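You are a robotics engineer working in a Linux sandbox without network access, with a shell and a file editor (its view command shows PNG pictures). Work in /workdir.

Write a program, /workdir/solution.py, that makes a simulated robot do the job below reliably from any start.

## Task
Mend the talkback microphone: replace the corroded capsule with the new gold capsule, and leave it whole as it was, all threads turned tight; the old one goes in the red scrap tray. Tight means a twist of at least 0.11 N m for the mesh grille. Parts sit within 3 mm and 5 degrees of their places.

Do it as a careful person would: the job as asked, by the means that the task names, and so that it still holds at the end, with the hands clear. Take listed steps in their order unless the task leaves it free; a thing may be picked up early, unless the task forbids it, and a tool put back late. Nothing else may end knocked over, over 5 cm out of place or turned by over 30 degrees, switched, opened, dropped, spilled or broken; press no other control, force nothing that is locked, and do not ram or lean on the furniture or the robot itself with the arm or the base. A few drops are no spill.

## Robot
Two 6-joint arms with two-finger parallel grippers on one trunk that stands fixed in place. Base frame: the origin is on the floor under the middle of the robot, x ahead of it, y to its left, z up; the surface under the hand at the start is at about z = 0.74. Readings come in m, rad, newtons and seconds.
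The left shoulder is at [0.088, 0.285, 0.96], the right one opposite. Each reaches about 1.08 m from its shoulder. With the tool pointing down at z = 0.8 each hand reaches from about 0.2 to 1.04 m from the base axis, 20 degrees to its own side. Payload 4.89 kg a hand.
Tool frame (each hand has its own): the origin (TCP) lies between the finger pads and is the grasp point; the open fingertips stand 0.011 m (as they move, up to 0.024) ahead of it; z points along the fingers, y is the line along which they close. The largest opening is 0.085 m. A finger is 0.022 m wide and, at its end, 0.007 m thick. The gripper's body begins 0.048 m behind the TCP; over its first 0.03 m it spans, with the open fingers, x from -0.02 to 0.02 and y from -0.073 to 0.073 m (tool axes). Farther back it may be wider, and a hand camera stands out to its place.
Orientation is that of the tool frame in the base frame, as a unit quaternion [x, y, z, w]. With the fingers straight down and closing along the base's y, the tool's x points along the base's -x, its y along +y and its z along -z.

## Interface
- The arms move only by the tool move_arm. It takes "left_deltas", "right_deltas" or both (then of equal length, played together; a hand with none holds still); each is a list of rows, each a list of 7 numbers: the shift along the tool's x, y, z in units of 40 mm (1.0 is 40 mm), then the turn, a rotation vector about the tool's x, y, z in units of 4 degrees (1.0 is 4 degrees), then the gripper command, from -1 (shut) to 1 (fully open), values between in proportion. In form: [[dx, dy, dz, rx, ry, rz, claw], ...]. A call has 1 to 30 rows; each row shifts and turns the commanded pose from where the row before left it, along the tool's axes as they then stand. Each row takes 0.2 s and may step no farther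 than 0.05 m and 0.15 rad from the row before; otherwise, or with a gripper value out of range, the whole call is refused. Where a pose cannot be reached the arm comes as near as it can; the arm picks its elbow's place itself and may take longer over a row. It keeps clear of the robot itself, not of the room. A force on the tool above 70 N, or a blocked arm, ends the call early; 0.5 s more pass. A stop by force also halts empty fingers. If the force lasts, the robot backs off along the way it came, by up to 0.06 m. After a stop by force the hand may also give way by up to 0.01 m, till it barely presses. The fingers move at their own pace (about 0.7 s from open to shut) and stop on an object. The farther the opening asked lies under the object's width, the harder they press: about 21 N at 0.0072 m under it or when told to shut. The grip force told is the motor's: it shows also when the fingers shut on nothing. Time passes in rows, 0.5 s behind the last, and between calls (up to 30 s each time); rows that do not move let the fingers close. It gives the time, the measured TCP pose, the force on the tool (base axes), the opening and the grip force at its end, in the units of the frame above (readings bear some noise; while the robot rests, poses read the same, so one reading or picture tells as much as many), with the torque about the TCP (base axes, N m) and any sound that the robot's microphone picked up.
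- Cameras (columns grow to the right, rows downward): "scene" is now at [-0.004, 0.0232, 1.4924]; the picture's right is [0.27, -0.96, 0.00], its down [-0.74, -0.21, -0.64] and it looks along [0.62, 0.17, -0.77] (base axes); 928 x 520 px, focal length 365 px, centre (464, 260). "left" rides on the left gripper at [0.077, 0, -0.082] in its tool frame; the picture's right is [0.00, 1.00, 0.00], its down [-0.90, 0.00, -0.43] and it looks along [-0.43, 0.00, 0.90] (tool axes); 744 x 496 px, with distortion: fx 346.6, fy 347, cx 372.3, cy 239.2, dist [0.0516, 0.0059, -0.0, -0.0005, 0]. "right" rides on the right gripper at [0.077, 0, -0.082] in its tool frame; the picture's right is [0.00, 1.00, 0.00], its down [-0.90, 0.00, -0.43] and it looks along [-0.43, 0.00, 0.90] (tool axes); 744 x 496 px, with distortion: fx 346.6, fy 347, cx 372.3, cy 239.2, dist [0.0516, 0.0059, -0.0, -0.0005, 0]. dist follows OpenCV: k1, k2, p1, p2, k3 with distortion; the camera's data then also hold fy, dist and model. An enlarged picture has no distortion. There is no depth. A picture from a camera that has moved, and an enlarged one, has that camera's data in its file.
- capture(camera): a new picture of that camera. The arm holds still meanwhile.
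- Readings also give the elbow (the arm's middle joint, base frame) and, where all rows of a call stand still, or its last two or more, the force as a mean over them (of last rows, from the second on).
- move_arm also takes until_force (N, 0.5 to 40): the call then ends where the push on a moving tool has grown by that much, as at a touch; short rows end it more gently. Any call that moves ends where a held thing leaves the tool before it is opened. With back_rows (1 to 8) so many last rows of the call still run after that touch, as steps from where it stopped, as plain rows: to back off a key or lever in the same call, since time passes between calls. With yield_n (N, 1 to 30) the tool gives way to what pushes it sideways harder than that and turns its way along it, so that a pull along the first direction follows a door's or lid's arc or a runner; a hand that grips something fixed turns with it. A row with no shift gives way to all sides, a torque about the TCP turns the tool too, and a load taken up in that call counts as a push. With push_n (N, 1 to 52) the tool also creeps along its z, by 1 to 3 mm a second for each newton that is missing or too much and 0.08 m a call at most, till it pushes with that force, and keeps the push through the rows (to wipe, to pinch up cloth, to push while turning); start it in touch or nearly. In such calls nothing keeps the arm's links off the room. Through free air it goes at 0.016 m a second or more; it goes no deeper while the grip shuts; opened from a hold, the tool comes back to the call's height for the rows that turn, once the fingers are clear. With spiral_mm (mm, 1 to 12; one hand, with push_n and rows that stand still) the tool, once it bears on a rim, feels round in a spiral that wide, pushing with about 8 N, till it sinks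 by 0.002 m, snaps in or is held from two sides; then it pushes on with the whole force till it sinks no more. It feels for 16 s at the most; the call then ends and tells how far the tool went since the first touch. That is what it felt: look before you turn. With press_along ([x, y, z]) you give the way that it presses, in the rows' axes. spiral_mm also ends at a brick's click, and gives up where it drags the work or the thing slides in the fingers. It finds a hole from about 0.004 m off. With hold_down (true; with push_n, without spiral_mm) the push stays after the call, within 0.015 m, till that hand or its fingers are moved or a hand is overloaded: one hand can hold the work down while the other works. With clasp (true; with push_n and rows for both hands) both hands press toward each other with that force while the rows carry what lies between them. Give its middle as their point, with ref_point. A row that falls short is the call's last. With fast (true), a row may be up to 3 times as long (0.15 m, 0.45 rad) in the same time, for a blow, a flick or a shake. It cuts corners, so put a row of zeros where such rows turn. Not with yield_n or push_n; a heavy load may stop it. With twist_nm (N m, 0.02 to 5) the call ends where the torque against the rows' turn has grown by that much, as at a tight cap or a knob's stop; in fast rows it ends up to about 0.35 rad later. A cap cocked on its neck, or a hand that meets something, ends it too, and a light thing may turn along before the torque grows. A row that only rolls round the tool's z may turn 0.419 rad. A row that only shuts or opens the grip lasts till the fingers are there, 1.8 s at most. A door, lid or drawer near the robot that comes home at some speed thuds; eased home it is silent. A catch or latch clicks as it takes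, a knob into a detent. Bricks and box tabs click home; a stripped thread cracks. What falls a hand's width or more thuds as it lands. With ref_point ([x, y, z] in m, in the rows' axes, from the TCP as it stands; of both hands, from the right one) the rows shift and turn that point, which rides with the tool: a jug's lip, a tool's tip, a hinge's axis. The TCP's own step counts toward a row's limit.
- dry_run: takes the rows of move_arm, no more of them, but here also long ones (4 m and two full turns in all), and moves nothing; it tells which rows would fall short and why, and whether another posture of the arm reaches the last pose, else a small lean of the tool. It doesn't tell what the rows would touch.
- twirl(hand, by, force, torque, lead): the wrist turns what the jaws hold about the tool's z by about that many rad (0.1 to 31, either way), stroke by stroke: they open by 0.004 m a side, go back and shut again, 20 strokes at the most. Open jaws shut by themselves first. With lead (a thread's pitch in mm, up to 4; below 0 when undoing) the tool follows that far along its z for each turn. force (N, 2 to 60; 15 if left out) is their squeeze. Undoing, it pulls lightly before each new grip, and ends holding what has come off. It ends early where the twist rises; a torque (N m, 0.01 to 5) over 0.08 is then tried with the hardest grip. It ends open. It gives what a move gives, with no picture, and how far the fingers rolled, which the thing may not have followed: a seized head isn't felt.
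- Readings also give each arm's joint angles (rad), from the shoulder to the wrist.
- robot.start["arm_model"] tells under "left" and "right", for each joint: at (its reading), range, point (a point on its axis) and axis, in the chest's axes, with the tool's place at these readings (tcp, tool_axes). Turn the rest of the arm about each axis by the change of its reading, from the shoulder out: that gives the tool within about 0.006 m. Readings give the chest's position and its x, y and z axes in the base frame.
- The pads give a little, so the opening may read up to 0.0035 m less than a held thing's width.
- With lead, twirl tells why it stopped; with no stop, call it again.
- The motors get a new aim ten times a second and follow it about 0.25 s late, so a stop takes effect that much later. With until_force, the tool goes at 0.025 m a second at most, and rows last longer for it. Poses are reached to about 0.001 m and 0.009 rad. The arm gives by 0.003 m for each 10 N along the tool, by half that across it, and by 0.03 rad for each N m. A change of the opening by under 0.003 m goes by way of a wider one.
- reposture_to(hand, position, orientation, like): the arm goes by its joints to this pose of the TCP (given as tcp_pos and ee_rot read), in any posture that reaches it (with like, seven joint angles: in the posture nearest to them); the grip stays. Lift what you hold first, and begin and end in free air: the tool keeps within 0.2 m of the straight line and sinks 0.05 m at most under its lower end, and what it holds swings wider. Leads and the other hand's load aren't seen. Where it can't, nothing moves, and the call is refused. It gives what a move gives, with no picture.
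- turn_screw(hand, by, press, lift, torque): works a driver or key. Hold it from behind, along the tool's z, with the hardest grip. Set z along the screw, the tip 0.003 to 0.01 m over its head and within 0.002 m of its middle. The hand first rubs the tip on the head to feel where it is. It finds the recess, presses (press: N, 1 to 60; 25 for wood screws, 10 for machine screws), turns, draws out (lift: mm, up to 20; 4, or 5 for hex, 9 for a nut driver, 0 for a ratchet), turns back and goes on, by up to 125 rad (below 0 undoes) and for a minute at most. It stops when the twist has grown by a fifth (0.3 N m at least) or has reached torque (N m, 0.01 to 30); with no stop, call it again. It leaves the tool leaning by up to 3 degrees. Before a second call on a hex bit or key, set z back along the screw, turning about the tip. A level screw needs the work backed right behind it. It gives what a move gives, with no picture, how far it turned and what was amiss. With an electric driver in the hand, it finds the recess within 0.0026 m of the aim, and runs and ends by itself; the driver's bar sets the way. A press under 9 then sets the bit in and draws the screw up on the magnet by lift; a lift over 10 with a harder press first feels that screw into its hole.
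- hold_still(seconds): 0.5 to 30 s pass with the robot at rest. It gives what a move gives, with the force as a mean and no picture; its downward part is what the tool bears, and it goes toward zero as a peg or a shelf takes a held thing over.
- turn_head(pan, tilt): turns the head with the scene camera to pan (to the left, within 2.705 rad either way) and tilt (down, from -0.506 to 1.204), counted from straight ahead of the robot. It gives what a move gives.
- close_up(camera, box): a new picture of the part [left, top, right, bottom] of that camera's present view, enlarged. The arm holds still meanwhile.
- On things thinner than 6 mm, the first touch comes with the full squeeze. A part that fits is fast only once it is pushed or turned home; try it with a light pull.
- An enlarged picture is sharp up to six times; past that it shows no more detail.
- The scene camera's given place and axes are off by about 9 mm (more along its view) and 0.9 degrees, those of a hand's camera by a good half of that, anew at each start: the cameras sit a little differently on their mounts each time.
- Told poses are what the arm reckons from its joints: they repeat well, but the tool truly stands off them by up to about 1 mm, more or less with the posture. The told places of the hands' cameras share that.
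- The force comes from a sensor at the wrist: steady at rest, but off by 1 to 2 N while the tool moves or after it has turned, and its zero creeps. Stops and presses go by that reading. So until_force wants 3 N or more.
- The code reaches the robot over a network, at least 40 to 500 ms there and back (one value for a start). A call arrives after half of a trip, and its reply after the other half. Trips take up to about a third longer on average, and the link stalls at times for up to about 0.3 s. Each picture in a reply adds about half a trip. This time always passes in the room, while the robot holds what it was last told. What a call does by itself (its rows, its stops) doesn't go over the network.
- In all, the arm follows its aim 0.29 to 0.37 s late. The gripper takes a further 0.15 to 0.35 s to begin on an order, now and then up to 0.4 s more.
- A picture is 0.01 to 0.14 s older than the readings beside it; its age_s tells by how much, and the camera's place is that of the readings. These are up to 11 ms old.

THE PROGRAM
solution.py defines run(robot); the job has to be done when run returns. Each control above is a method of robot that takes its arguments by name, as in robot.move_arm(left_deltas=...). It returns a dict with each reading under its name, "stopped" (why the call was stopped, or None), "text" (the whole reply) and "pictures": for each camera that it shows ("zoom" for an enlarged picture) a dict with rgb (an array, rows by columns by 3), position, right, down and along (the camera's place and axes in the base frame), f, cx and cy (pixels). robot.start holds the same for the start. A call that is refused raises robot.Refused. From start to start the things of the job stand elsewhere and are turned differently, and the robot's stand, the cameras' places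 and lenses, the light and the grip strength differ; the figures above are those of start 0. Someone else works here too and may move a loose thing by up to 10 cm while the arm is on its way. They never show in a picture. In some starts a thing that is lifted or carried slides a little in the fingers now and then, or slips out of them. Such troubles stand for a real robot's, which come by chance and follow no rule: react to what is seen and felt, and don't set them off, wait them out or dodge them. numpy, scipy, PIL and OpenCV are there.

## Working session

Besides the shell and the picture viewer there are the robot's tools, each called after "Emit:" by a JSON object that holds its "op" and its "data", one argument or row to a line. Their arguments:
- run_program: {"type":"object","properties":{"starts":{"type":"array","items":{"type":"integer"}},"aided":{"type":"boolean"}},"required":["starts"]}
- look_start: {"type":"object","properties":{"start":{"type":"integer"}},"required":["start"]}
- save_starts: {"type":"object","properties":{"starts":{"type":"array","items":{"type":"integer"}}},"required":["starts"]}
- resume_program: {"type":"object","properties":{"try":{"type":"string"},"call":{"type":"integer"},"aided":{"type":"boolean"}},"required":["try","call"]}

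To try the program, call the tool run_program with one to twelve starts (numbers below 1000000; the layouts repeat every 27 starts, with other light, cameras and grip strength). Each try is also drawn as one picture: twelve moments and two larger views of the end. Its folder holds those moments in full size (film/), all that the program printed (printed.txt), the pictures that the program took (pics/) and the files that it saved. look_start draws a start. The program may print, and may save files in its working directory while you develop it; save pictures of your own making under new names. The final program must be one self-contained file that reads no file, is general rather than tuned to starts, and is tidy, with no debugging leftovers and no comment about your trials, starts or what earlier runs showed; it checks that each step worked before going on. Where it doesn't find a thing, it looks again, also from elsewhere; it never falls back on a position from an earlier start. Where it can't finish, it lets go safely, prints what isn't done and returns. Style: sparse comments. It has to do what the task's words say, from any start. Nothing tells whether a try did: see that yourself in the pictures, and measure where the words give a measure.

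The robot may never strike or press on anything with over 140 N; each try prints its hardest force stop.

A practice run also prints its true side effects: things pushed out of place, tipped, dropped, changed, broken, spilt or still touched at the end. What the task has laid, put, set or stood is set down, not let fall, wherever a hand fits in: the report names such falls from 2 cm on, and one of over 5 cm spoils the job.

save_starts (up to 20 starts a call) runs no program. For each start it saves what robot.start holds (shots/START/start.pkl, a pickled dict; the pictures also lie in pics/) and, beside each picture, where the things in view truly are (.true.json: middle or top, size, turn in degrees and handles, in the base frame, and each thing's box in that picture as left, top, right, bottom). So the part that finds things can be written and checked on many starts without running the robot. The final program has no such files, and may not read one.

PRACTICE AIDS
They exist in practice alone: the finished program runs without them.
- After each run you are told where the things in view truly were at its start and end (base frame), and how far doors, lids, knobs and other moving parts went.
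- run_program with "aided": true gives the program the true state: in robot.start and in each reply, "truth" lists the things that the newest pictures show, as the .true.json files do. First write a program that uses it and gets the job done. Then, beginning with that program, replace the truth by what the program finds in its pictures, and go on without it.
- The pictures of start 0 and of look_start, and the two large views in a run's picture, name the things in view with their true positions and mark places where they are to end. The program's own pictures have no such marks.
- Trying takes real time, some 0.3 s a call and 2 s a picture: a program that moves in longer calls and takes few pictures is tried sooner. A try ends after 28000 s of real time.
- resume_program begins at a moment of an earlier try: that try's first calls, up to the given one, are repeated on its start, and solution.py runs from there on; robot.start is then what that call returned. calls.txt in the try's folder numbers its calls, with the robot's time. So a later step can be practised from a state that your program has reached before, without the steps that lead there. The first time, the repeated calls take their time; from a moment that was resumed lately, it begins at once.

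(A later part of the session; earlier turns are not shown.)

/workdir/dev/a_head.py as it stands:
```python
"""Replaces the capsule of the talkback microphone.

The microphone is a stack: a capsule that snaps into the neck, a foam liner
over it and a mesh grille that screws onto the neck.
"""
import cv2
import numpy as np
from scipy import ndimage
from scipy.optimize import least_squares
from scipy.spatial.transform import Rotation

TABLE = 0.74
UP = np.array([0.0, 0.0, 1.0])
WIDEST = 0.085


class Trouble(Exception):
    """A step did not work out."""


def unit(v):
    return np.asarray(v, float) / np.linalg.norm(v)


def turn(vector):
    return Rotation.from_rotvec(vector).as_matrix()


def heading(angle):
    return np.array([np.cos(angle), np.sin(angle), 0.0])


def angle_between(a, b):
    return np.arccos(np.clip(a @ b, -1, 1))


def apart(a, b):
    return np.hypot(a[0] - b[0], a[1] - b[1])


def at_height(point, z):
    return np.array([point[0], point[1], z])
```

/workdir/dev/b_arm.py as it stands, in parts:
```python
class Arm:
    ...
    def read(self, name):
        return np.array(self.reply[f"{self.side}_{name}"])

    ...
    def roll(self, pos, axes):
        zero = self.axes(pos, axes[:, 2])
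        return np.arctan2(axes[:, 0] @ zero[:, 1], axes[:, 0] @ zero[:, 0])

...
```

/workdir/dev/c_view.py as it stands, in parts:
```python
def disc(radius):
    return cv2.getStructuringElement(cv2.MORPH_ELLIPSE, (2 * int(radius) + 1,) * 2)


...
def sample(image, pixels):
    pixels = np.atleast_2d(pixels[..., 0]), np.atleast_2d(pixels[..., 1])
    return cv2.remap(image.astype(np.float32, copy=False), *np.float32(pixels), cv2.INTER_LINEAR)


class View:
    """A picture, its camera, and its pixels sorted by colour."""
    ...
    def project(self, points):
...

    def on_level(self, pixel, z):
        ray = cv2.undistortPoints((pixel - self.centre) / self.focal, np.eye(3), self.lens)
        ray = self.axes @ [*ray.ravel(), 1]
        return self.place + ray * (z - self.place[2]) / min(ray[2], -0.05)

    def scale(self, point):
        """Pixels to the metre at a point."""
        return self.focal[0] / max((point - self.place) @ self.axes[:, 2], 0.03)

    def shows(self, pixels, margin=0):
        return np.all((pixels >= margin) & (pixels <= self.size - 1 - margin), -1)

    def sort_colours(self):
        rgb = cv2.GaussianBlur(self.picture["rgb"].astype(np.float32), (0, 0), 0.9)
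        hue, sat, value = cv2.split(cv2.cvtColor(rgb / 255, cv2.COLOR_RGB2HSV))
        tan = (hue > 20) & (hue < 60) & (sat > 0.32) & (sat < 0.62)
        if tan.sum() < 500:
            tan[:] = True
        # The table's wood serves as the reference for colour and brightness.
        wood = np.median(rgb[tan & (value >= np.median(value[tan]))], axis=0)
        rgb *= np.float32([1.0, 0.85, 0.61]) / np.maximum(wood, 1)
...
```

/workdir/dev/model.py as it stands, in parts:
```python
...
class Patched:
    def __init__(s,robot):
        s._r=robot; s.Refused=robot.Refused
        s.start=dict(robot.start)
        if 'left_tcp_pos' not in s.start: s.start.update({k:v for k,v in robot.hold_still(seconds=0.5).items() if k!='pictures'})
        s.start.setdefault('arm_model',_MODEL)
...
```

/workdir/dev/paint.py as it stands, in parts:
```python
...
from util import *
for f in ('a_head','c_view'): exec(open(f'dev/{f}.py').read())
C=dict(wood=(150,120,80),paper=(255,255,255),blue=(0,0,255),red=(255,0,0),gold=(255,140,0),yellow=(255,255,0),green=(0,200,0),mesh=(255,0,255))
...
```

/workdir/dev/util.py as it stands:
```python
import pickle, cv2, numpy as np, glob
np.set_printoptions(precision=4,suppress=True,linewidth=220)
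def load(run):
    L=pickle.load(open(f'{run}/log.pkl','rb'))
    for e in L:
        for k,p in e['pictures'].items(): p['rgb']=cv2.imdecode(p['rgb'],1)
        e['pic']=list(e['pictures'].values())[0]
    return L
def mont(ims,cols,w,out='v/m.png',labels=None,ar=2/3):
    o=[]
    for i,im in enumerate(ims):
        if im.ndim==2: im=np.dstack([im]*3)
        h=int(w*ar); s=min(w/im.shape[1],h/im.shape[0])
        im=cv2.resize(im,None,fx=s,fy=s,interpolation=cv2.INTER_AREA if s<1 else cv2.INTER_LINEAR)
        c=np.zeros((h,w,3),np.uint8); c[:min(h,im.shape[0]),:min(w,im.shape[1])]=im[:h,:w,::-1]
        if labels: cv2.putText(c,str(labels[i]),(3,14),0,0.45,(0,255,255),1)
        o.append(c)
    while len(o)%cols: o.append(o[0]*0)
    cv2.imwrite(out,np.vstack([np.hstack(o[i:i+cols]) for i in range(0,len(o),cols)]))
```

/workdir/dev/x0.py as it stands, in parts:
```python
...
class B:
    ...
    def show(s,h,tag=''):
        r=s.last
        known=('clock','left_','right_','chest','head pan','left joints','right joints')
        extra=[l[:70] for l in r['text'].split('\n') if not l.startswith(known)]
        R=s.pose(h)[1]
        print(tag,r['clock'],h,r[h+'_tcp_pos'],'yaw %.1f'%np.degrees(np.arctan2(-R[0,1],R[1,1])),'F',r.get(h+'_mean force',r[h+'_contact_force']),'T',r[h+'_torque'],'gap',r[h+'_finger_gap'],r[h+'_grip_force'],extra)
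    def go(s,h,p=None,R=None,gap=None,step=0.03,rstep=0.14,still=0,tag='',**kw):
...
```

```bash
cd /workdir; grep -h twirl runs/011_start[123]/trace.txt | cut -c1-420; echo; tail -32 runs/015_start4/trace.txt | cut -c1-300
```

```text
22 look mesh grille twirl 106.4 left [0.7142, 0.061, 0.8485] q6 2.616 F [2.24, 1.74, -2.49] Tz 0.01 gap 0.0662 0.0 {'by': -30, 'force': 25, 'lead': -1} ['fingers rolled: -15.184', 'strokes: 6']
23 look mesh grille twirl 178.9 left [0.7141, 0.0612, 0.8558] q6 0.805 F [0.5, 0.9, -2.1] Tz 0.0 gap 0.0443 22.4 {'by': -30, 'force': 25, 'lead': -1} ['fingers rolled: -10.769', 'strokes: 6', 'stopped: it has come off its thread and is still held']
120 held mesh grille twirl 378.1 left [0.7139, 0.062, 0.8435] q6 -2.627 F [-1.59, -1.84, 1.93] Tz 0.0 gap 0.0652 0.0 {'by': 30, 'force': 25, 'lead': 1, 'torque': 0.17} ['fingers rolled: 18.326', 'strokes: 7']
121 held mesh grille twirl 401.8 left [0.7132, 0.062, 0.8444] q6 -0.023 F [0.51, 0.87, -0.18] Tz 0.0 gap 0.0652 0.0 {'by': 30, 'force': 25, 'lead': 1, 'torque': 0.17} ['fingers rolled: 0.314', 'strokes: 2', 'stopped: the twist at the wrist rose to the torque asked for']
22 look mesh grille twirl 115.4 left [0.7801, 0.1222, 0.8477] q6 2.611 F [0.24, -1.19, -1.68] Tz 0.18 gap 0.0641 0.2 {'by': -30, 'force': 25, 'lead': -1} ['fingers rolled: -15.184', 'strokes: 6']
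23 look mesh grille twirl 149.2 left [0.7799, 0.1222, 0.8541] q6 2.608 F [0.0, -1.1, -2.4] Tz 0.2 gap 0.0428 24.7 {'by': -30, 'force': 25, 'lead': -1} ['fingers rolled: -6.283', 'strokes: 3', 'stopped: it has come off its thread and is still held']
121 held mesh grille twirl 408.5 left [0.7803, 0.1237, 0.8416] q6 -2.62 F [0.1, 0.6, 1.27] Tz -0.17 gap 0.0641 0.0 {'by': 30, 'force': 25, 'lead': 1, 'torque': 0.17} ['fingers rolled: 18.326', 'strokes: 7']
122 held mesh grille twirl 432.2 left [0.7799, 0.1238, 0.8414] q6 0.091 F [0.25, -0.74, -0.17] Tz 0.03 gap 0.0644 0.1 {'by': 30, 'force': 25, 'lead': 1, 'torque': 0.17} ['fingers rolled: 0.332', 'strokes: 2', 'stopped: the twist at the wrist rose to the torque asked for']
22 look mesh grille twirl 110.3 left [0.7132, 0.1603, 0.8487] q6 2.627 F [-1.62, -0.75, -0.77] Tz 0.03 gap 0.064 0.1 {'by': -30, 'force': 25, 'lead': -1} ['fingers rolled: -12.06', 'strokes: 6']
23 look mesh grille twirl 160.2 left [0.7139, 0.1605, 0.8557] q6 2.621 F [-1.4, -0.3, -1.2] Tz 0.04 gap 0.0429 42.6 {'by': -30, 'force': 25, 'lead': -1} ['fingers rolled: -9.425', 'strokes: 4', 'stopped: it has come off its thread and is still held']
121 held mesh grille twirl 405.1 left [0.7129, 0.1609, 0.8427] q6 -2.62 F [1.27, 1.6, 0.7] Tz -0.04 gap 0.064 0.0 {'by': 30, 'force': 25, 'lead': 1, 'torque': 0.17} ['fingers rolled: 18.326', 'strokes: 7']
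122 held mesh grille twirl 429.8 left [0.713, 0.1608, 0.8431] q6 0.051 F [-0.71, 0.89, -0.26] Tz -0.01 gap 0.064 0.0 {'by': 30, 'force': 25, 'lead': 1, 'torque': 0.17} ['fingers rolled: 0.314', 'strokes: 2', 'stopped: the twist at the wrist rose to the torque asked for']

80  move_arm 498.4 left [0.6724, 0.1741, 0.8452] q6 2.351 F [-0.31, 1.02, 0.85] Tz 0.52 gap 0.0428 44.3  
81  move_arm 500.0 left [0.6724, 0.1741, 0.8452] q6 2.334 F [-0.1, 0.81, 0.19] Tz -0.01 gap 0.0601 0.2  
82  move_arm 502.2 left [0.6724, 0.1741, 0.8453] q6 2.335 F [0.05, 1.16, 0.36] Tz 0.01 gap 0.0432 44.3  
83  move_arm 504.1 left [0.6721, 0.1742, 0.8455] q6 2.21 F [-0.61, 0.07, 0.84] Tz 0.44 gap 0.0432 44.3  
84  move_arm 505.5 left [0.6721, 0.1742, 0.8455] q6 2.199 F [-0.26, 0.34, 0.22] Tz -0.03 gap 0.0601 0.0  
85  move_arm 507.6 left [0.6721, 0.1742, 0.8456] q6 2.201 F [0.21, 0.25, 0.53] Tz 0.0 gap 0.0432 44.1  
86  move_arm 509.6 left [0.6728, 0.1743, 0.8454] q6 2.073 F [-0.07, 3.39, 0.78] Tz 0.44 gap 0.0432 44.8  
      T talkback microphone [0.672, 0.175, 0.774] -164.0 0 [0.74, 0.808]
      T foam liner [0.673, 0.175, 0.825] -173.0 0 [0.808, 0.842]
      T gold capsule [0.672, 0.175, 0.817] -106.0 0 [0.8, 0.834]
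      T mesh grille [0.672, 0.175, 0.828] -159.0 0 [0.798, 0.859]
87  move_arm 511.0 left [0.6727, 0.174, 0.8447] q6 2.056 F [-0.41, 1.41, 0.24] Tz -0.01 gap 0.0601 0.0  
      T talkback microphone [0.673, 0.175, 0.774] -164.0 0 [0.74, 0.808]
      T gold capsule [0.673, 0.175, 0.817] -106.0 0 [0.8, 0.834]
      T mesh grille [0.673, 0.175, 0.828] -160.0 0 [0.798, 0.859]
88  move_arm 513.2 left [0.6728, 0.174, 0.8449] q6 2.056 F [-0.6, 0.63, 0.63] Tz 0.0 gap 0.0432 43.7  
89  move_arm 515.1 left [0.6726, 0.1742, 0.8449] q6 1.936 F [-0.66, 0.77, 0.78] Tz 0.45 gap 0.0432 43.6  
      T talkback microphone [0.672, 0.175, 0.774] -171.0 0 [0.74, 0.808]
      T gold capsule [0.672, 0.175, 0.817] -113.0 0 [0.8, 0.834]
      T mesh grille [0.672, 0.175, 0.828] -166.0 0 [0.798, 0.859]
90  move_arm 516.5 left [0.6728, 0.1733, 0.8447] q6 1.92 F [-0.36, 1.43, 0.58] Tz -0.03 gap 0.0601 0.1  
      T talkback microphone [0.673, 0.175, 0.774] -171.0 0 [0.74, 0.808]
      T gold capsule [0.673, 0.175, 0.817] -113.0 0 [0.8, 0.834]
      T mesh grille [0.673, 0.175, 0.828] -167.0 0 [0.798, 0.859]
91  move_arm 518.8 left [0.6729, 0.1734, 0.8449] q6 1.92 F [0.31, 0.98, 1.29] Tz -0.02 gap 0.0436 43.6  
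92  move_arm 520.8 left [0.6727, 0.1736, 0.8448] q6 1.798 F [0.09, 1.21, 0.99] Tz 0.44 gap 0.0436 43.9  
93  move_arm 522.1 left [0.6727, 0.1736, 0.8448] q6 1.78 F [0.13, 1.09, 0.77] Tz -0.03 gap 0.0605 0.2  
94  move_arm 524.1 left [0.6727, 0.1736, 0.845] q6 1.78 F [-0.23, 0.87, 0.84] Tz -0.01 gap 0.0436 44.8  
95  move_arm 526.1 left [0.6723, 0.1739, 0.8446] q6 1.656 F [-0.51, 1.08, 1.22] Tz 0.52 gap 0.0436 43.8  
      T talkback microphone [0.672, 0.175, 0.774] 175.0 0 [0.74, 0.808]
      T gold capsule [0.672, 0.175, 0.817] -127.0 0 [0.8, 0.834]
      T mesh grille [0.672, 0.175, 0.828] 180.0 0 [0.798, 0.859]
```

```bash
cd /workdir; awk '$1>=42 && $1<=80 || /^ +T (mesh|talk)/' runs/015_start4/trace.txt | cut -c1-260 | tail -75 | head -66; cat dev/cal.py | head -0; tail -45 runs/015_start4/calls.txt | head -3 | cut -c1-300
```

```text
      T mesh grille [0.675, 0.173, 0.838] -132.0 1 [0.808, 0.869]
      T mesh grille [0.675, 0.173, 0.883] -132.0 1 [0.853, 0.914]
      T mesh grille [0.673, 0.176, 0.884] -132.0 0 [0.854, 0.915]
      T mesh grille [0.673, 0.176, 0.875] -132.0 0 [0.845, 0.905]
      T mesh grille [0.673, 0.175, 0.846] -132.0 1 [0.815, 0.877]
      T mesh grille [0.673, 0.174, 0.831] -132.0 0 [0.801, 0.862]
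      T mesh grille [0.672, 0.174, 0.883] -132.0 0 [0.852, 0.913]
      T mesh grille [0.671, 0.174, 0.884] -132.0 0 [0.853, 0.914]
      T mesh grille [0.671, 0.174, 0.873] -132.0 0 [0.843, 0.904]
      T mesh grille [0.671, 0.174, 0.842] -132.0 1 [0.811, 0.872]
      T mesh grille [0.671, 0.175, 0.838] -132.0 0 [0.808, 0.869]
      T mesh grille [0.671, 0.174, 0.838] -132.0 0 [0.808, 0.869]
      T mesh grille [0.671, 0.175, 0.883] -132.0 1 [0.852, 0.913]
      T mesh grille [0.678, 0.174, 0.884] -132.0 1 [0.853, 0.914]
42  move_arm 388.4 left [0.6772, 0.1739, 0.8893] q6 -0.007 F [0.7, 0.2, 0.1] Tz 0.0 gap 0.0432 43.4  
      T mesh grille [0.677, 0.174, 0.874] -132.0 1 [0.843, 0.904]
43  move_arm 393.2 left [0.6776, 0.1739, 0.8637] q6 -0.007 F [0.16, 0.14, 0.53] Tz 0.0 gap 0.0432 43.1 {'push_n': 4, 'yield_n': 1} ['heard: snap']
      T mesh grille [0.678, 0.174, 0.848] -132.0 1 [0.818, 0.879]
44  move_arm 398.0 left [0.6776, 0.174, 0.8637] q6 -0.007 F [-0.29, 0.3, 3.6] Tz 0.02 gap 0.0432 42.9 {'push_n': 4, 'yield_n': 1} 
45  move_arm 402.7 left [0.6776, 0.174, 0.8637] q6 -0.007 F [0.13, 0.09, 3.64] Tz 0.0 gap 0.0432 42.7 {'push_n': 4, 'yield_n': 1} 
      T mesh grille [0.678, 0.174, 0.848] -132.0 0 [0.818, 0.879]
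46  move_arm 405.5 left [0.6773, 0.1741, 0.8985] q6 -0.007 F [0.7, -0.1, -1.1] Tz 0.0 gap 0.0432 42.7  
      T mesh grille [0.677, 0.174, 0.883] -132.0 1 [0.852, 0.913]
47  move_arm 406.5 left [0.673, 0.1732, 0.8993] q6 0.005 F [0.5, 0.3, -1.4] Tz -0.01 gap 0.0432 42.4  
      T mesh grille [0.673, 0.173, 0.884] -132.0 0 [0.853, 0.914]
48  move_arm 407.8 left [0.6732, 0.173, 0.8894] q6 0.005 F [-0.2, 0.6, -1.0] Tz 0.01 gap 0.0432 42.8  
      T mesh grille [0.673, 0.173, 0.874] -132.0 0 [0.844, 0.904]
49  move_arm 412.6 left [0.6726, 0.1733, 0.8538] q6 0.007 F [0.4, -0.07, -0.88] Tz 0.01 gap 0.0432 42.9 {'push_n': 4, 'yield_n': 1} 
      T mesh grille [0.673, 0.173, 0.838] -132.0 1 [0.807, 0.869]
50  move_arm 417.4 left [0.6726, 0.1738, 0.8468] q6 0.0 F [-0.19, 0.72, 2.77] Tz 0.01 gap 0.0432 42.6 {'push_n': 4, 'yield_n': 1} 
      T talkback microphone [0.672, 0.174, 0.774] -137.0 0 [0.74, 0.808]
      T mesh grille [0.672, 0.174, 0.831] -132.0 0 [0.801, 0.862]
51  move_arm 419.1 left [0.6725, 0.1738, 0.8468] q6 0.0 F [0.13, -0.17, -0.32] Tz 0.01 gap 0.0601 0.1  
52  move_arm 425.9 left [0.6723, 0.1743, 0.8449] q6 2.787 F [-0.5, -0.7, -1.1] Tz 0.03 gap 0.0601 0.1  
53  move_arm 426.8 left [0.6723, 0.1743, 0.8449] q6 2.796 F [0.1, -0.7, -0.6] Tz 0.04 gap 0.0601 0.1  
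54  move_arm 429.0 left [0.6722, 0.174, 0.8451] q6 2.798 F [-0.04, -1.34, -0.73] Tz 0.03 gap 0.0445 44.5  
55  move_arm 436.2 left [0.6721, 0.174, 0.8444] q6 -2.8 F [1.6, 1.6, -1.4] Tz -0.07 gap 0.0445 44.2 {'twist_nm': 0.12} 
56  move_arm 438.4 left [0.6721, 0.1739, 0.8453] q6 -2.8 F [1.05, 1.76, -0.08] Tz -0.06 gap 0.0601 0.0  
57  move_arm 442.0 left [0.6722, 0.174, 0.8454] q6 2.801 F [-0.8, -0.3, -0.2] Tz 0.01 gap 0.0601 0.0  
58  move_arm 443.9 left [0.6722, 0.1741, 0.8455] q6 2.798 F [-0.77, -0.05, 0.45] Tz 0.01 gap 0.0432 44.4  
59  move_arm 450.3 left [0.6722, 0.1738, 0.8446] q6 -2.803 F [2.0, 1.8, 0.6] Tz -0.09 gap 0.0432 43.9 {'twist_nm': 0.12} 
      T mesh grille [0.672, 0.174, 0.83] -53.0 0 [0.799, 0.86]
60  move_arm 451.8 left [0.6722, 0.1737, 0.8446] q6 -2.801 F [1.7, 2.37, 0.37] Tz -0.07 gap 0.0601 0.1  
61  move_arm 455.4 left [0.6724, 0.1739, 0.8451] q6 2.8 F [0.5, 0.5, 0.2] Tz -0.01 gap 0.0601 0.0  
62  move_arm 457.5 left [0.6722, 0.174, 0.8452] q6 2.796 F [0.32, 0.31, 0.24] Tz 0.0 gap 0.0439 44.6  
63  move_arm 463.9 left [0.6722, 0.1742, 0.8445] q6 -2.806 F [1.4, 2.4, 1.1] Tz -0.06 gap 0.0439 44.4 {'twist_nm': 0.12} 
      T mesh grille [0.672, 0.174, 0.829] -14.0 0 [0.799, 0.859]
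64  move_arm 465.2 left [0.672, 0.1741, 0.8454] q6 -2.8 F [1.77, 2.73, 0.19] Tz -0.08 gap 0.0608 0.0  
65  move_arm 468.8 left [0.6721, 0.1742, 0.8453] q6 2.801 F [0.0, 0.8, -0.1] Tz 0.0 gap 0.0608 0.1  
66  move_arm 470.8 left [0.6718, 0.1743, 0.8451] q6 2.798 F [0.11, 0.57, 0.13] Tz -0.01 gap 0.0445 44.6  
67  move_arm 473.7 left [0.6728, 0.1743, 0.8449] q6 0.887 F [0.1, 1.2, 0.2] Tz -0.18 gap 0.0445 44.5 {'twist_nm': 0.12} ['stopped in row 12 (left hand): the torque grew by the amount asked; ']
      T mesh grille [0.672, 0.174, 0.828] -123.0 0 [0.798, 0.859]
68  move_arm 475.2 left [0.6728, 0.1743, 0.8449] q6 0.895 F [0.12, 1.4, -0.11] Tz -0.01 gap 0.0601 0.1  
69  move_arm 478.8 left [0.6728, 0.1744, 0.8447] q6 2.796 F [0.0, -0.8, 0.2] Tz 0.01 gap 0.0601 0.1  
70  move_arm 480.9 left [0.6726, 0.174, 0.8449] q6 2.796 F [-0.17, -0.68, -0.23] Tz 0.0 gap 0.0432 43.9  
71  move_arm 482.0 left [0.6728, 0.174, 0.845] q6 2.747 F [1.3, 1.4, 1.1] Tz -0.21 gap 0.0432 42.8 {'twist_nm': 0.12} ['stopped in row 2 (left hand): the torque grew by the amount asked; ']
72  move_arm 483.3 left [0.6728, 0.174, 0.8449] q6 2.756 F [0.42, 0.97, 0.79] Tz 0.0 gap 0.0601 0.1  
73  move_arm 485.5 left [0.6728, 0.174, 0.8451] q6 2.756 F [-0.17, 0.75, 0.92] Tz -0.01 gap 0.0432 43.7  
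74  move_arm 487.4 left [0.6728, 0.174, 0.8451] q6 2.62 F [-0.47, 0.12, 0.29] Tz 0.18 gap 0.0432 44.5  
75  move_arm 488.8 left [0.6728, 0.174, 0.845] q6 2.62 F [0.09, 0.39, 0.21] Tz -0.01 gap 0.0601 0.0  
76  move_arm 491.0 left [0.6727, 0.174, 0.8452] q6 2.62 F [-0.1, 0.38, -0.04] Tz -0.02 gap 0.0432 44.2  
77  move_arm 492.9 left [0.6726, 0.1741, 0.8452] q6 2.492 F [-0.34, -0.06, 0.56] Tz 0.5 gap 0.0428 43.8  
78  move_arm 494.3 left [0.6726, 0.1741, 0.8451] q6 2.473 F [-0.08, 0.51, 0.28] Tz -0.02 gap 0.0601 0.0  
79  move_arm 496.5 left [0.6726, 0.1741, 0.8452] q6 2.475 F [0.2, 0.76, 0.4] Tz -0.01 gap 0.0428 44.5  
80  move_arm 498.4 left [0.6724, 0.1741, 0.8452] q6 2.351 F [-0.31, 1.02, 0.85] Tz 0.52 gap 0.0428 44.3  
      T talkback microphone [0.672, 0.175, 0.774] -164.0 0 [0.74, 0.808]
163 419.1 s move_arm
164 425.9 s move_arm
165 426.8 s move_arm
```

```bash
cd /workdir; grep -oh "heard: [^']*" runs/*/trace.txt runs/*/printed.txt | sort | uniq -c; grep -v '^ ' runs/013_start4/trace.txt | cut -c1-250 | sed -n 1,45p; python3 - <<'E'
import sys; sys.path.insert(0,'dev')
from util import *
for s in (6,7,8,16,19,24):
    L=load(f'runs/016_start{s}'); print(s,{e['tag'][5:]:(e['truth'][e['tag'][5:]]['tilt'],e['truth'][e['tag'][5:]]['centre'][2]) for e in L if e['tag'].startswith('down')})
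E
```

```text
     29 heard: pop
     19 heard: snap
     11 heard: thud
0  start {} 
1  capture {'camera': 'left'} 
2  move_arm 238.1 left [0.674, 0.1732, 0.8792] q6 -0.002 F [0.9, -0.2, 0.0] Tz 0.01 gap 0.0316 44.7  
3  move_arm 239.4 left [0.6738, 0.1732, 0.8691] q6 -0.002 F [0.4, 0.4, -0.7] Tz 0.0 gap 0.0316 44.6  
4  move_arm 241.6 left [0.6742, 0.1732, 0.864] q6 -0.002 F [-0.6, 0.0, 0.0] Tz 0.01 gap 0.0316 44.6 {'until_force': 3} ['stopped in row 8 (left hand): touch; ']
5  move_arm 243.2 left [0.674, 0.1735, 0.8791] q6 -0.002 F [1.0, 0.4, 0.0] Tz -0.01 gap 0.0316 44.8  
6  move_arm 244.1 left [0.6739, 0.1735, 0.8789] q6 -0.002 F [0.5, 0.3, 0.1] Tz -0.01 gap 0.0316 44.7  
7  move_arm 245.5 left [0.6739, 0.1733, 0.8693] q6 -0.002 F [0.5, -0.2, 1.2] Tz 0.01 gap 0.0316 44.4  
8  move_arm 247.6 left [0.674, 0.1734, 0.8638] q6 -0.002 F [-0.1, -0.8, -0.2] Tz 0.0 gap 0.0316 44.6 {'until_force': 3} ['stopped in row 7 (left hand): touch; ']
9  move_arm 249.1 left [0.6739, 0.1734, 0.8789] q6 -0.002 F [-0.6, -0.7, 0.1] Tz -0.03 gap 0.0316 44.6  
10  move_arm 250.1 left [0.6731, 0.1731, 0.8791] q6 -0.002 F [-0.3, -1.3, -0.7] Tz -0.02 gap 0.0316 44.9  
11  move_arm 251.4 left [0.6728, 0.1735, 0.8692] q6 -0.002 F [-0.1, 0.3, -0.7] Tz 0.0 gap 0.0316 45.1  
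12  move_arm 255.9 left [0.673, 0.1733, 0.8398] q6 -0.002 F [-0.5, -0.5, 0.9] Tz -0.01 gap 0.0316 44.8 {'until_force': 3} ['stopped in row 19 (left hand): touch; ']
13  move_arm 258.7 left [0.6729, 0.173, 0.8787] q6 -0.002 F [-0.5, -0.7, -0.7] Tz -0.03 gap 0.0316 45.0  
14  move_arm 259.6 left [0.6741, 0.174, 0.8787] q6 -0.003 F [-0.8, -1.3, -0.4] Tz -0.02 gap 0.0316 45.2  
15  move_arm 261.0 left [0.6738, 0.174, 0.8692] q6 -0.003 F [-0.3, -0.6, 0.4] Tz 0.02 gap 0.0316 44.9  
16  move_arm 263.2 left [0.6742, 0.1739, 0.864] q6 -0.003 F [-0.9, -0.1, -0.5] Tz -0.02 gap 0.0316 45.0 {'until_force': 3} ['stopped in row 8 (left hand): touch; ']
17  move_arm 264.8 left [0.674, 0.1739, 0.8792] q6 -0.003 F [-0.9, -0.3, -1.1] Tz -0.03 gap 0.0316 44.9  
18  move_arm 265.9 left [0.6729, 0.1721, 0.8793] q6 0.0 F [-0.2, 0.4, -0.7] Tz -0.03 gap 0.0316 44.9  
19  move_arm 267.3 left [0.6728, 0.1722, 0.8694] q6 0.0 F [0.0, 0.5, -0.7] Tz -0.01 gap 0.0316 44.6  
20  move_arm 269.4 left [0.6736, 0.1722, 0.8642] q6 0.0 F [-0.6, -0.7, 0.7] Tz 0.01 gap 0.0316 44.8 {'until_force': 3} ['stopped in row 7 (left hand): touch; ']
21  move_arm 271.0 left [0.673, 0.1722, 0.8792] q6 0.0 F [-0.8, -0.3, -0.2] Tz -0.02 gap 0.0316 44.7  
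22  move_arm 271.9 left [0.6751, 0.1736, 0.879] q6 -0.003 F [-0.2, -1.3, 0.6] Tz -0.03 gap 0.0316 44.9  
23  move_arm 273.3 left [0.675, 0.1734, 0.8694] q6 -0.003 F [-0.2, 0.3, 1.8] Tz -0.01 gap 0.0316 44.3  
24  move_arm 275.4 left [0.6751, 0.1736, 0.8648] q6 -0.003 F [-0.5, -0.7, -1.5] Tz 0.02 gap 0.0316 45.0 {'until_force': 3} ['stopped in row 7 (left hand): touch; ']
25  move_arm 276.9 left [0.675, 0.1736, 0.8791] q6 -0.003 F [-1.1, -0.4, -1.4] Tz -0.01 gap 0.0316 45.2  
26  move_arm 277.9 left [0.6719, 0.1736, 0.8791] q6 -0.002 F [0.1, -0.4, -2.0] Tz 0.0 gap 0.0316 45.4  
27  move_arm 279.3 left [0.6718, 0.1736, 0.8694] q6 -0.002 F [-0.4, -0.9, -0.8] Tz 0.01 gap 0.0316 45.2  
28  move_arm 281.5 left [0.6725, 0.1732, 0.8637] q6 -0.002 F [0.5, 0.2, -1.0] Tz -0.02 gap 0.0316 44.8 {'until_force': 3} ['heard: pop', 'stopped in row 8 (left hand): touch; ']
29  move_arm 283.1 left [0.672, 0.1735, 0.8791] q6 -0.002 F [0.4, 0.5, -0.4] Tz -0.02 gap 0.0316 45.1  
30  move_arm 284.0 left [0.6732, 0.1744, 0.8791] q6 -0.003 F [-0.4, 0.2, -0.6] Tz -0.02 gap 0.0316 44.4  
31  move_arm 285.4 left [0.6732, 0.1745, 0.8694] q6 -0.003 F [0.6, 0.0, -0.6] Tz 0.02 gap 0.0316 44.7  
32  move_arm 287.6 left [0.6735, 0.1744, 0.8638] q6 -0.003 F [0.0, 0.4, 0.4] Tz -0.02 gap 0.0316 45.0 {'until_force': 3} ['stopped in row 8 (left hand): touch; ']
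33  move_arm 289.1 left [0.6732, 0.1746, 0.8795] q6 -0.003 F [0.2, -0.3, -0.4] Tz -0.03 gap 0.0316 44.9  
34  move_arm 290.1 left [0.6733, 0.1726, 0.8793] q6 -0.002 F [-0.4, 0.3, 0.1] Tz -0.02 gap 0.0316 44.7  
35  move_arm 291.5 left [0.6735, 0.1721, 0.8688] q6 0.0 F [-0.9, -0.2, 0.2] Tz -0.02 gap 0.0316 44.8  
36  move_arm 293.6 left [0.6737, 0.1723, 0.8643] q6 0.0 F [0.4, -0.5, 0.7] Tz -0.02 gap 0.0316 44.5 {'until_force': 3} ['heard: snap', 'stopped in row 7 (left hand): touch; ']
37  move_arm 295.1 left [0.6736, 0.1722, 0.8792] q6 0.0 F [0.7, -0.3, -0.3] Tz -0.02 gap 0.0316 44.2  
38  move_arm 296.3 left [0.6756, 0.1734, 0.879] q6 -0.003 F [0.2, -0.5, 0.4] Tz -0.03 gap 0.0316 44.9  
39  move_arm 297.6 left [0.6754, 0.1735, 0.8685] q6 -0.003 F [0.5, 0.1, -0.1] Tz -0.01 gap 0.0316 44.8  
40  move_arm 299.7 left [0.6753, 0.1736, 0.865] q6 -0.003 F [-0.4, -0.3, 0.5] Tz 0.01 gap 0.0316 44.8 {'until_force': 3} ['stopped in row 7 (left hand): touch; ']
41  move_arm 301.3 left [0.6754, 0.1735, 0.8792] q6 -0.003 F [0.2, -0.2, 0.3] Tz -0.03 gap 0.0316 43.8  
42  move_arm 302.2 left [0.6718, 0.1735, 0.8793] q6 -0.002 F [-0.6, 0.3, 0.1] Tz 0.0 gap 0.0316 45.1  
43  move_arm 303.6 left [0.6715, 0.1734, 0.8691] q6 -0.002 F [0.0, -0.8, 0.6] Tz 0.02 gap 0.0316 44.6  
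44  move_arm 305.8 left [0.6723, 0.1733, 0.8642] q6 -0.002 F [0.9, 0.5, -0.4] Tz -0.01 gap 0.0316 45.1 {'until_force': 3} ['stopped in row 8 (left hand): touch; ']
6 {}
7 {'gold capsule': (90, 0.752), 'foam liner': (180, 0.757), 'mesh grille': (90, 0.762), 'corroded capsule': (180, 0.757)}
8 {'gold capsule': (90, 0.752), 'foam liner': (0, 0.757), 'mesh grille': (0, 0.77), 'corroded capsule': (90, 0.752)}
16 {'gold capsule': (90, 0.752), 'foam liner': (180, 0.757), 'mesh grille': (90, 0.762), 'corroded capsule': (90, 0.752)}
19 {'gold capsule': (180, 0.757), 'foam liner': (0, 0.757), 'mesh grille': (180, 0.77), 'corroded capsule': (90, 0.752)}
24 {'gold capsule': (180, 0.757), 'foam liner': (180, 0.757), 'mesh grille': (147, 0.771), 'corroded capsule': (90, 0.752)}
```

```bash
cd /workdir; cat > dev/d_fit.py <<'E'

def lathe(*profile):
    """Points of a convex round body, from pairs of radius and height in mm."""
    angles = np.linspace(0, 2 * np.pi, 60, endpoint=False)
    return np.array([(r * np.cos(a), r * np.sin(a), h) for r, h in profile for a in angles]) / 1000


def box(xs, ys, zs):
    return np.array([(x, y, z) for x in xs for y in ys for z in zs]) / 1000


class Thing:
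    """A thing made of convex pieces, and the pose of its middle as last seen.

    Its face is what shows best while it stands upright: a colour, the pieces
    of that colour, and the pieces that may hide them.
    """

    def __init__(self, name, colour, pieces, face=None, hold=0.0, seat=0.0, bore=0.0):
        self.name, self.hold, self.seat, self.bore = name, hold, seat, bore
        _, self.radius, self.height = np.vstack(pieces).max(0)
        self.half = UP * self.height / 2
        self.points = np.vstack(pieces) - self.half
        self.body = colour, pieces, []
        self.face = face or self.body
        self.pose = None

    def looks(self, axes):
        colour, *groups = self.face if axes[2, 2] > 0.95 else self.body
        return colour, *([piece - self.half for piece in group] for group in groups)

    def resting(self, spot, floor=TABLE, axes=np.eye(3)):
        return Pose(at_height(spot, floor - np.min(self.points @ axes[2])), axes)

    def span(self, pose=None):
        heights = (pose or self.pose).carry(self.points)[:, 2]
        return heights.min(), heights.max()


def depth_in(corners, pixels):
    """How far pixels lie inside the convex hull of some corners."""
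    hull = cv2.convexHull(np.float32(corners))[:, 0]
    along = np.roll(hull, -1, 0) - hull
    inward = along[:, ::-1] * [-1, 1] / (np.linalg.norm(along, axis=1, keepdims=True) + 1e-9)
    return (pixels @ inward.T - np.sum(hull * inward, 1)).min(1)


def outline(view, thing, pose):
    """The visible silhouette: points of the body, their pixels and outward normals."""
    _, pieces, screens = thing.looks(pose.axes)
    flats = [view.project(pose.carry(piece)) for piece in pieces + screens]
    flats += [view.project(corners) for corners in view.hidden]
    found = []
    for piece, flat in zip(pieces, flats):
        order = cv2.convexHull(np.float32(flat), returnPoints=False)[:, 0]
        order = np.append(order, order[0])
        sides = np.diff(flat[order], axis=0)
        lengths = np.linalg.norm(sides, axis=1) + 1e-9
        ends = np.cumsum(lengths)
        marks = np.arange(0, ends[-1], view.scale(pose.pos) * thing.radius / 14)
        i = np.searchsorted(ends, marks)
        back = ((ends[i] - marks) / lengths[i])[:, None]
        points = back * piece[order[i]] + (1 - back) * piece[order[i + 1]]
        pixels = view.project(pose.carry(points))
        normals = sides[i, ::-1] * [1, -1] / lengths[i, None]
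        keep = view.shows(pixels, 6)
        for other in flats:
            if other is not flat:
                keep &= depth_in(other, pixels) < -1
        found.append((points[keep], pixels[keep], normals[keep]))
    return [np.vstack(column) for column in zip(*found)]


def edges(view, thing, pose, reach):
    """Silhouette points with the nearby edge in the picture, its normal and its clearness."""
    points, pixels, normals = outline(view, thing, pose)
    if not len(points):
        return points, pixels, normals, np.zeros(0)
    colour = thing.looks(pose.axes)[0]
    count = int(reach * view.scale(pose.pos)) + 6
    steps = np.arange(-count, count + 1)
    lines = pixels[:, None] + steps[:, None] * normals[:, None]
    member = sample(view.masks[colour], lines)
    values = member[..., None] if colour == "mesh" else sample(view.tint, lines)
    slope = np.linalg.norm(np.gradient(values, axis=1), axis=2) * view.shows(lines, 2)
    trust = 0.35 + 0.65 * np.clip(member[:, :-10] - member[:, 10:], 0, 1)
    best = np.argmax(slope[:, 5:-5] * trust, axis=1)
    near = best[:, None] + np.arange(3, 8)
    weights = np.take_along_axis(slope, near, 1) ** 2 + 1e-12
    shift = np.sum(weights * steps[near], 1) / weights.sum(1)
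    clear = np.minimum(np.sqrt(weights[:, 2]) / 0.006, 1) * trust[np.arange(len(best)), best]
    return points, pixels + shift[:, None] * normals, normals, clear


def fit(sights, spread, reach):
    """Adjusts some numbers until the silhouettes that follow from them lie on edges.

    sights(numbers) lists view, thing and pose; spread is the numbers' likely
    size. Gives the numbers, and the share of the silhouettes that is borne out.
    """
    def errors(change):
        return np.concatenate([
            np.sum((view.project(pose.carry(points)) - pixels) * normals, 1) / view.scale(pose.pos)
            for (view, _, pose), (points, pixels, normals, _) in zip(sights(change * spread), found)])

    def cost(change):
        error = errors(change) / (0.25 * width)
        return np.append(clear * np.sign(error) * np.sqrt(np.log1p(error ** 2)), change)

    change = np.zeros(len(spread))
    for width in np.geomspace(reach, 0.0012, 5):
        found = [edges(*sight, width) for sight in sights(change * spread)]
        clear = np.concatenate([lines[3] for lines in found])
        if len(clear) < 20:
            return change * spread, 0.0
        change = least_squares(cost, change, xtol=1e-3, ftol=1e-3, max_nfev=10).x
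    return change * spread, np.mean(clear * np.exp(-(errors(change) / 0.0008) ** 2))


def refine(views, thing, pose, shift, swing=(0, 0, 0), reach=0.008):
    """The pose that suits the pictures best near a given one, and how well it does."""
    def changed(numbers):
        return Pose(pose.pos + numbers[:3], turn(numbers[3:]) @ pose.axes)

    numbers, support = fit(lambda numbers: [(view, thing, changed(numbers)) for view in views],
                           np.array([*shift, *swing]), reach)
    return changed(numbers), support


def sightings(view, thing, around, radius, others=()):
    """Places near a point where a patch of the thing's colour and size shows, best first."""
    cell = thing.radius / 7
    offsets = np.arange(-radius - 21 * cell, radius + 21 * cell, cell)
    grid = around + np.stack(np.meshgrid(offsets, offsets, [0]), -1)[:, :, 0]
    pixels = view.project(grid)
    seen = sample(~view.covered(view.hidden), pixels)

    def share(colour, inner, outer):
        distance = np.hypot(*np.mgrid[-21:22, -21:22]) / 7
        kernel = np.float32((distance >= inner) & (distance < outer))
        count = cv2.filter2D(sample(view.masks[colour], pixels) * seen, -1, kernel)
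        return count / np.maximum(cv2.filter2D(seen, -1, kernel), 0.6 * kernel.sum())

    colour = thing.body[0]
    ring = (1.3, 1.8) if thing.radius > 0.04 else (2.2, 3)
    score = share(colour, 0, 1.1) * (0.6 + 0.6 * share("wood", *ring)) - share(colour, *ring)
    score *= np.linalg.norm(grid - around, axis=2) < radius
    for other in others:
        score *= 1 - 0.6 * sample(view.covered([other.pose.carry(other.points)], 3), pixels)
    spots = []
    while score.max() > 0.27 and len(spots) < 3:
        peak = grid[np.unravel_index(score.argmax(), score.shape)]
        near = np.linalg.norm(grid - peak, axis=2) < 2.5 * thing.radius
        spots.append(grid[near & (score > 0.8 * score.max())].mean(0))
        score[near] = 0
    return spots


def crossing(views, spots):
    """The point nearest to the lines from each camera through its spot."""
    rays = [unit(spot - view.place) for view, spot in zip(views, spots)]
    flats = [np.eye(3) - np.outer(ray, ray) for ray in rays]
    return np.linalg.solve(sum(flats), sum(flat @ spot for flat, spot in zip(flats, spots)))


def mouth_on_top(views, thing, pose):
    """Whether a cup's dark hollow shows at the end that this pose takes for its top."""
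    vote = 0.0
    for view in views:
        facing = unit(view.place - pose.pos) @ pose.axes[:, 2]
        rim, inside = (
            sample(view.light, view.project(pose.carry(lathe((r, 0)) + np.sign(facing) * thing.half)))
            for r in 1000 * thing.bore + np.array([1.5, -2.5]))
        vote += facing * abs(facing) * np.clip(np.median(rim - inside) - 0.12, -0.2, 0.2)
    return vote > 0


def locate(views, thing, spot):
    """A loose part's pose, whichever way up it is, and how well the pictures bear it out."""
    def attempt(tilt, bearing):
        axes = turn(tilt * heading(bearing))
        pose, support = refine(views, thing, Pose(spot, axes), [0.005] * 3, [0.3] * 3, 0.01)
        return pose, support - 15 * min(abs(thing.span(pose)[0] - TABLE - 0.001), 0.008)

    pose, support = attempt(0, 0)
    if support < 0.7 or thing.span(pose)[0] < TABLE - 0.002:
        bearings = np.arange(8) * np.pi / 4
        trials = [attempt(tilt, bearing) for tilt in (1.57, 2.4) for bearing in bearings]
        pose, support = max([(pose, support), attempt(np.pi, 0), *trials], key=lambda t: t[1])
    if thing.bore and mouth_on_top(views, thing, pose):
        pose, support = refine(views, thing, Pose(pose.pos, pose.axes * [1, -1, -1]),
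                               [0.003] * 3, [0.1] * 3, 0.004)
    return pose, support


def capsule(name, colour):
    pieces = [lathe((11, 8), (12, 9), (12, 21), (12, 33.4), (11.4, 34)),
              lathe((3.8, 0), (4.7, 1), (4.7, 8))]
    return Thing(name, colour, pieces, (colour, pieces[:1], []), hold=0.024, seat=0.060)


def microphone():
    foot = lathe((61.7, 12.8), (45, 18), (25, 24))
    return Thing("microphone", "blue", [lathe((62, 0)), foot, lathe((20, 40), (20, 58), (16, 68))],
                 ("blue", [foot], [lathe((24, 20), (24, 122))]))


def neck():
    return Thing("bare neck", "steel", [lathe((16, 0), (16, 0.1))], seat=0.068)


def liner():
    return Thing("foam liner", "gold", [lathe((16, 0), (16, 16), (16, 31.8), (13, 34))],
                 hold=0.020, seat=0.068, bore=0.0128)


def grille():
    cap = lathe((19.45, 55.8), (11, 59), (1, 60.5))
    mesh = np.vstack([lathe((21, 11), (21, 30), (21, 48)), cap])
    return Thing("mesh grille", "mesh", [lathe((21.5, 0), (21.5, 11)), mesh], ("steel", [cap], []),
                 hold=0.034, seat=0.058)


def tray():
    corners = [lathe((6, 0), (6, 24))[::5] + corner for corner in box((-34, 34), (-44, 44), [0])]
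    rim = [box((-40, 40), range(-40, 41, 10), [24]), box(range(-30, 31, 10), (-50, 50), [24])]
    return Thing("scrap tray", "red", [np.vstack(corners + rim)])

E
python3 - <<'E'
s=open('dev/a_head.py').read()
s=s.replace('import cv2\n','from typing import NamedTuple\n\nimport cv2\n').replace('from scipy.spatial.transform','from scipy.spatial import cKDTree\nfrom scipy.spatial.transform')
s=s.replace('''def unit(v):''','''class Pose(NamedTuple):
    pos: np.ndarray
    axes: np.ndarray

    def carry(self, points):
        return points @ self.axes.T + self.pos

    def raised(self, height):
        return Pose(self.pos + height * UP, self.axes)

    def inverse(self):
        return Pose(-self.pos @ self.axes, self.axes.T)

    def __matmul__(self, other):
        return Pose(self.carry(other.pos), self.axes @ other.axes)


def unit(v):''')
open('dev/a_head.py','w').write(s)
s=open('dev/c_view.py').read()
i=s.index('    def on_level'); j=s.index('    def scale')
s=s[:i]+s[j:]
s=s.replace('''    def sort_colours''','''    def covered(self, bodies, margin=0):
        mask = np.zeros(self.size[::-1], np.uint8)
        for points in bodies:
            cv2.fillConvexPoly(mask, cv2.convexHull(np.int32(self.project(points).round())), 1)
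        return cv2.dilate(mask, disc(margin)) > 0

    def sort_colours''')
open('dev/c_view.py','w').write(s)
E
cat > dev/cal.py <<'E'
import sys,time; sys.path.insert(0,'dev')
from util import *
for f in ('a_head','c_view','d_fit'): exec(open(f'dev/{f}.py').read())
def tool(e,side): return Pose(np.array(e['read'][side+'_tcp_pos']),Rotation.from_quat(e['read'][side+'_ee_rot']).as_matrix())
def fingers(e,side):
    P=tool(e,side); g=e['read'][side+'_finger_gap']*500; tip=26-13*(g/42.5)**2.5
    return [P.carry(b*[1,s,1]) for s in (-1,1) for b in (box((-13,13),(g-1,g+11),(-20,tip)),np.vstack([box((-16,16),(g+2,g+22),[tip-25]),box((-22,22),(g,75),[-50])]))]
def draw(v,items,reach=0.0012):
    im=v.picture['rgb'].copy()
    for c in v.hidden: cv2.polylines(im,[cv2.convexHull(np.float32(v.project(c))).astype(int)],True,(0,255,255))
    for t,m in items:
        pts,px,n,cl=edges(v,t,m,reach)
        for p in v.project(m.carry(pts)): cv2.circle(im,tuple(np.round(p).astype(int)),2,(0,255,0),-1)
        for p,c in zip(px,cl): cv2.circle(im,tuple(np.round(p).astype(int)),1,(255,0,int(255*(1-c))),-1)
        a,b=v.project(m.carry(np.array([0*UP,t.half]))).astype(int); cv2.arrowedLine(im,tuple(a),tuple(b),(255,255,255),2)
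    return im
TH={'mesh grille':grille(),'foam liner':liner(),'gold capsule':capsule('g','gold'),'corroded capsule':capsule('o','green'),'talkback microphone':microphone(),'red scrap tray':tray(),'neck':neck()}
M=pickle.load(open('dev/mounts.pkl','rb'))
E
cat > /tmp/a.py <<'E'
import sys; sys.path.insert(0,'dev')
from cal import *
ims=[];lab=[]
for s in (6,7,8,16,19,24):
    L=load(f'runs/016_start{s}')
    for tag in dict.fromkeys(e['tag'] for e in L if e['tag'].startswith(('up','down'))):
        E=[e for e in L if e['tag']==tag and e['name']=='close_up'][:2]; n=tag.split(' ',1)[1]; T=E[-1]['truth'][n]; c=np.array(T['centre']); t=TH[n]
        if len(E)<2: continue
        V=[View(e['pic'],M[s],fingers(e,e['kw']['camera'])) for e in E]; t0=time.time()
        S=[sightings(v,t,t.resting(c+0.01).pos,0.05) for v in V]
        if not all(S): print(s,tag,'no sighting',S); continue
        x=crossing(V,[q[0] for q in S]); p,q=locate(V,t,x)
        print(s,tag,((x-c)*1000).round(),((p.pos-c)*1000).round(1),T['tilt'],round(np.degrees(angle_between(p.axes[:,2],UP)),1),round(q,2),round(time.time()-t0,1))
        if tag[0]=='d': ims.append(draw(V[0],[(t,p)])[50:-50,150:-150]); lab.append(f'{s} {q:.2f}')
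mont(ims,6,320,labels=lab,ar=.9)
E
python3 /tmp/a.py
```

```text
6 up gold capsule [ 0. -7.  8.] [0.  0.8 0.7] 90 93.5 0.95 1.0
6 up foam liner [1. 0. 4.] [0.1 0.1 0.3] 0 0.9 0.96 0.1
6 up mesh grille [ 1. -0. 18.] [ 8.5 -0.8  1.7] 0 24.9 0.37 1.1
6 up corroded capsule [-1.  0. 12.] [-0.2  0.   1.3] 0 0.4 0.79 0.1
7 up gold capsule [-0.  1.  9.] [-0.   0.7  0.4] 0 0.5 0.93 0.1
7 up foam liner [1. 0. 3.] [0.6 0.4 0.1] 0 0.7 0.94 0.1
7 up mesh grille [ 2.  1. 19.] [ 1.6 13.2 27.2] 0 129.4 0.24 1.0
7 up corroded capsule [1. 1. 9.] [0.5 0.7 0.2] 0 0.3 0.83 0.1
7 down gold capsule [-3.  1.  3.] [0.2 1.2 1. ] 90 90.1 0.95 1.1
7 down foam liner [-1.  0.  9.] [-0.4  0.5  1.1] 180 179.4 0.98 0.1
7 down mesh grille [ 2.  2. 15.] [1.3 0.3 0.5] 90 94.1 0.55 1.0
7 down corroded capsule [-0.  1. -4.] [0.3 0.8 0.9] 180 179.6 0.97 0.9
8 up gold capsule [-0.  1.  8.] [-0.2  0.6  0.2] 0 0.4 0.94 0.1
8 up foam liner [-0.  0.  5.] [-0.2  0.2  0.2] 0 0.8 0.97 0.1
8 up mesh grille [-2.  1. 21.] [-5.7  9.4 29.1] 0 137.2 0.19 1.1
8 up corroded capsule [ 1.  0. 11.] [ 0.3 -0.1  0.6] 0 0.3 0.78 0.1
8 down gold capsule [-1.  1.  1.] [0.6 0.7 0.7] 90 89.9 0.97 1.0
8 down foam liner [0. 1. 5.] [0.1 0.9 0.4] 0 0.5 0.97 0.1
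8 down mesh grille [ 0.  0. 17.] [ 0.6  0.6 -0.3] 0 0.2 0.96 0.1
8 down corroded capsule [1. 5. 7.] [0.5 0.6 1.6] 90 90.0 0.83 1.0
16 up gold capsule [ 0. -0.  9.] [ 0.  -0.2  1. ] 0 0.5 0.92 0.1
16 up foam liner [0. 0. 5.] [0.2 0.  0.1] 0 0.8 0.97 0.1
16 up mesh grille [ 5. -2. 16.] [ 0.6 11.1 31.9] 0 140.9 0.18 1.0
16 up corroded capsule [ 0. -0. 13.] [ 0.2 -0.6  0.6] 0 0.3 0.71 0.1
16 down gold capsule [-2.  2.  2.] [-0.2  0.4  1.3] 90 91.1 0.95 1.0
16 down foam liner [ 0. -0.  9.] [ 0.5 -0.1  1.5] 180 179.5 0.99 0.1
16 down mesh grille [ 2.  2. 13.] [1.4 0.3 0.1] 90 93.8 0.52 1.0
16 down corroded capsule [ 3. -3.  2.] [-0.3  0.4  0.9] 90 88.3 0.83 1.0
19 up gold capsule [-0. -2.  7.] [-0.3 -1.5 -0.3] 0 0.5 0.92 0.1
19 up foam liner [-1. -1.  5.] [-0.4 -1.3  0.8] 0 0.9 0.96 0.1
19 up mesh grille [12. -7.  7.] [9.2 0.3 6. ] 0 31.2 0.21 1.0
19 up corroded capsule [ 1. -2. 11.] [ 0.7 -1.7  0.4] 0 0.3 0.77 0.1
19 down gold capsule [-1. -1.  1.] [-0.6 -0.7  1. ] 180 179.8 0.94 0.9
19 down foam liner [-1. -0.  8.] [-0.  -0.3  1.4] 0 0.8 0.97 0.1
19 down mesh grille [-1. -2. 30.] [-1.4  2.3 10.7] 180 16.4 0.21 1.0
19 down corroded capsule [-3. -4.  7.] [ 0.  -0.8  1.1] 90 90.9 0.82 0.9
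24 up gold capsule [ 0. -0.  8.] [-0.1 -0.2  0.2] 0 0.5 0.94 0.1
24 up foam liner [-5.  1. -4.] [-0.9  0.1  1.1] 0 1.9 0.72 0.1
24 up mesh grille [ 5. -1. 19.] [ 9.4 -2.1 35.8] 0 148.8 0.17 1.0
24 up corroded capsule [-0.  1. 11.] [-0.8  0.2  0.8] 0 0.7 0.77 0.1
24 down gold capsule [-1. -0.  1.] [-0.7  0.1  1.4] 180 179.9 0.95 0.9
24 down foam liner [-1. -0.  9.] [-0.7 -0.3  0.9] 180 179.5 0.98 0.1
24 down mesh grille [ 6. -2. 13.] [ 0.5 -0.3  0.7] 147 149.3 0.55 1.0
24 down corroded capsule [-2. -4.  4.] [-0.4  0.6  1.1] 90 89.9 0.83 1.0
```

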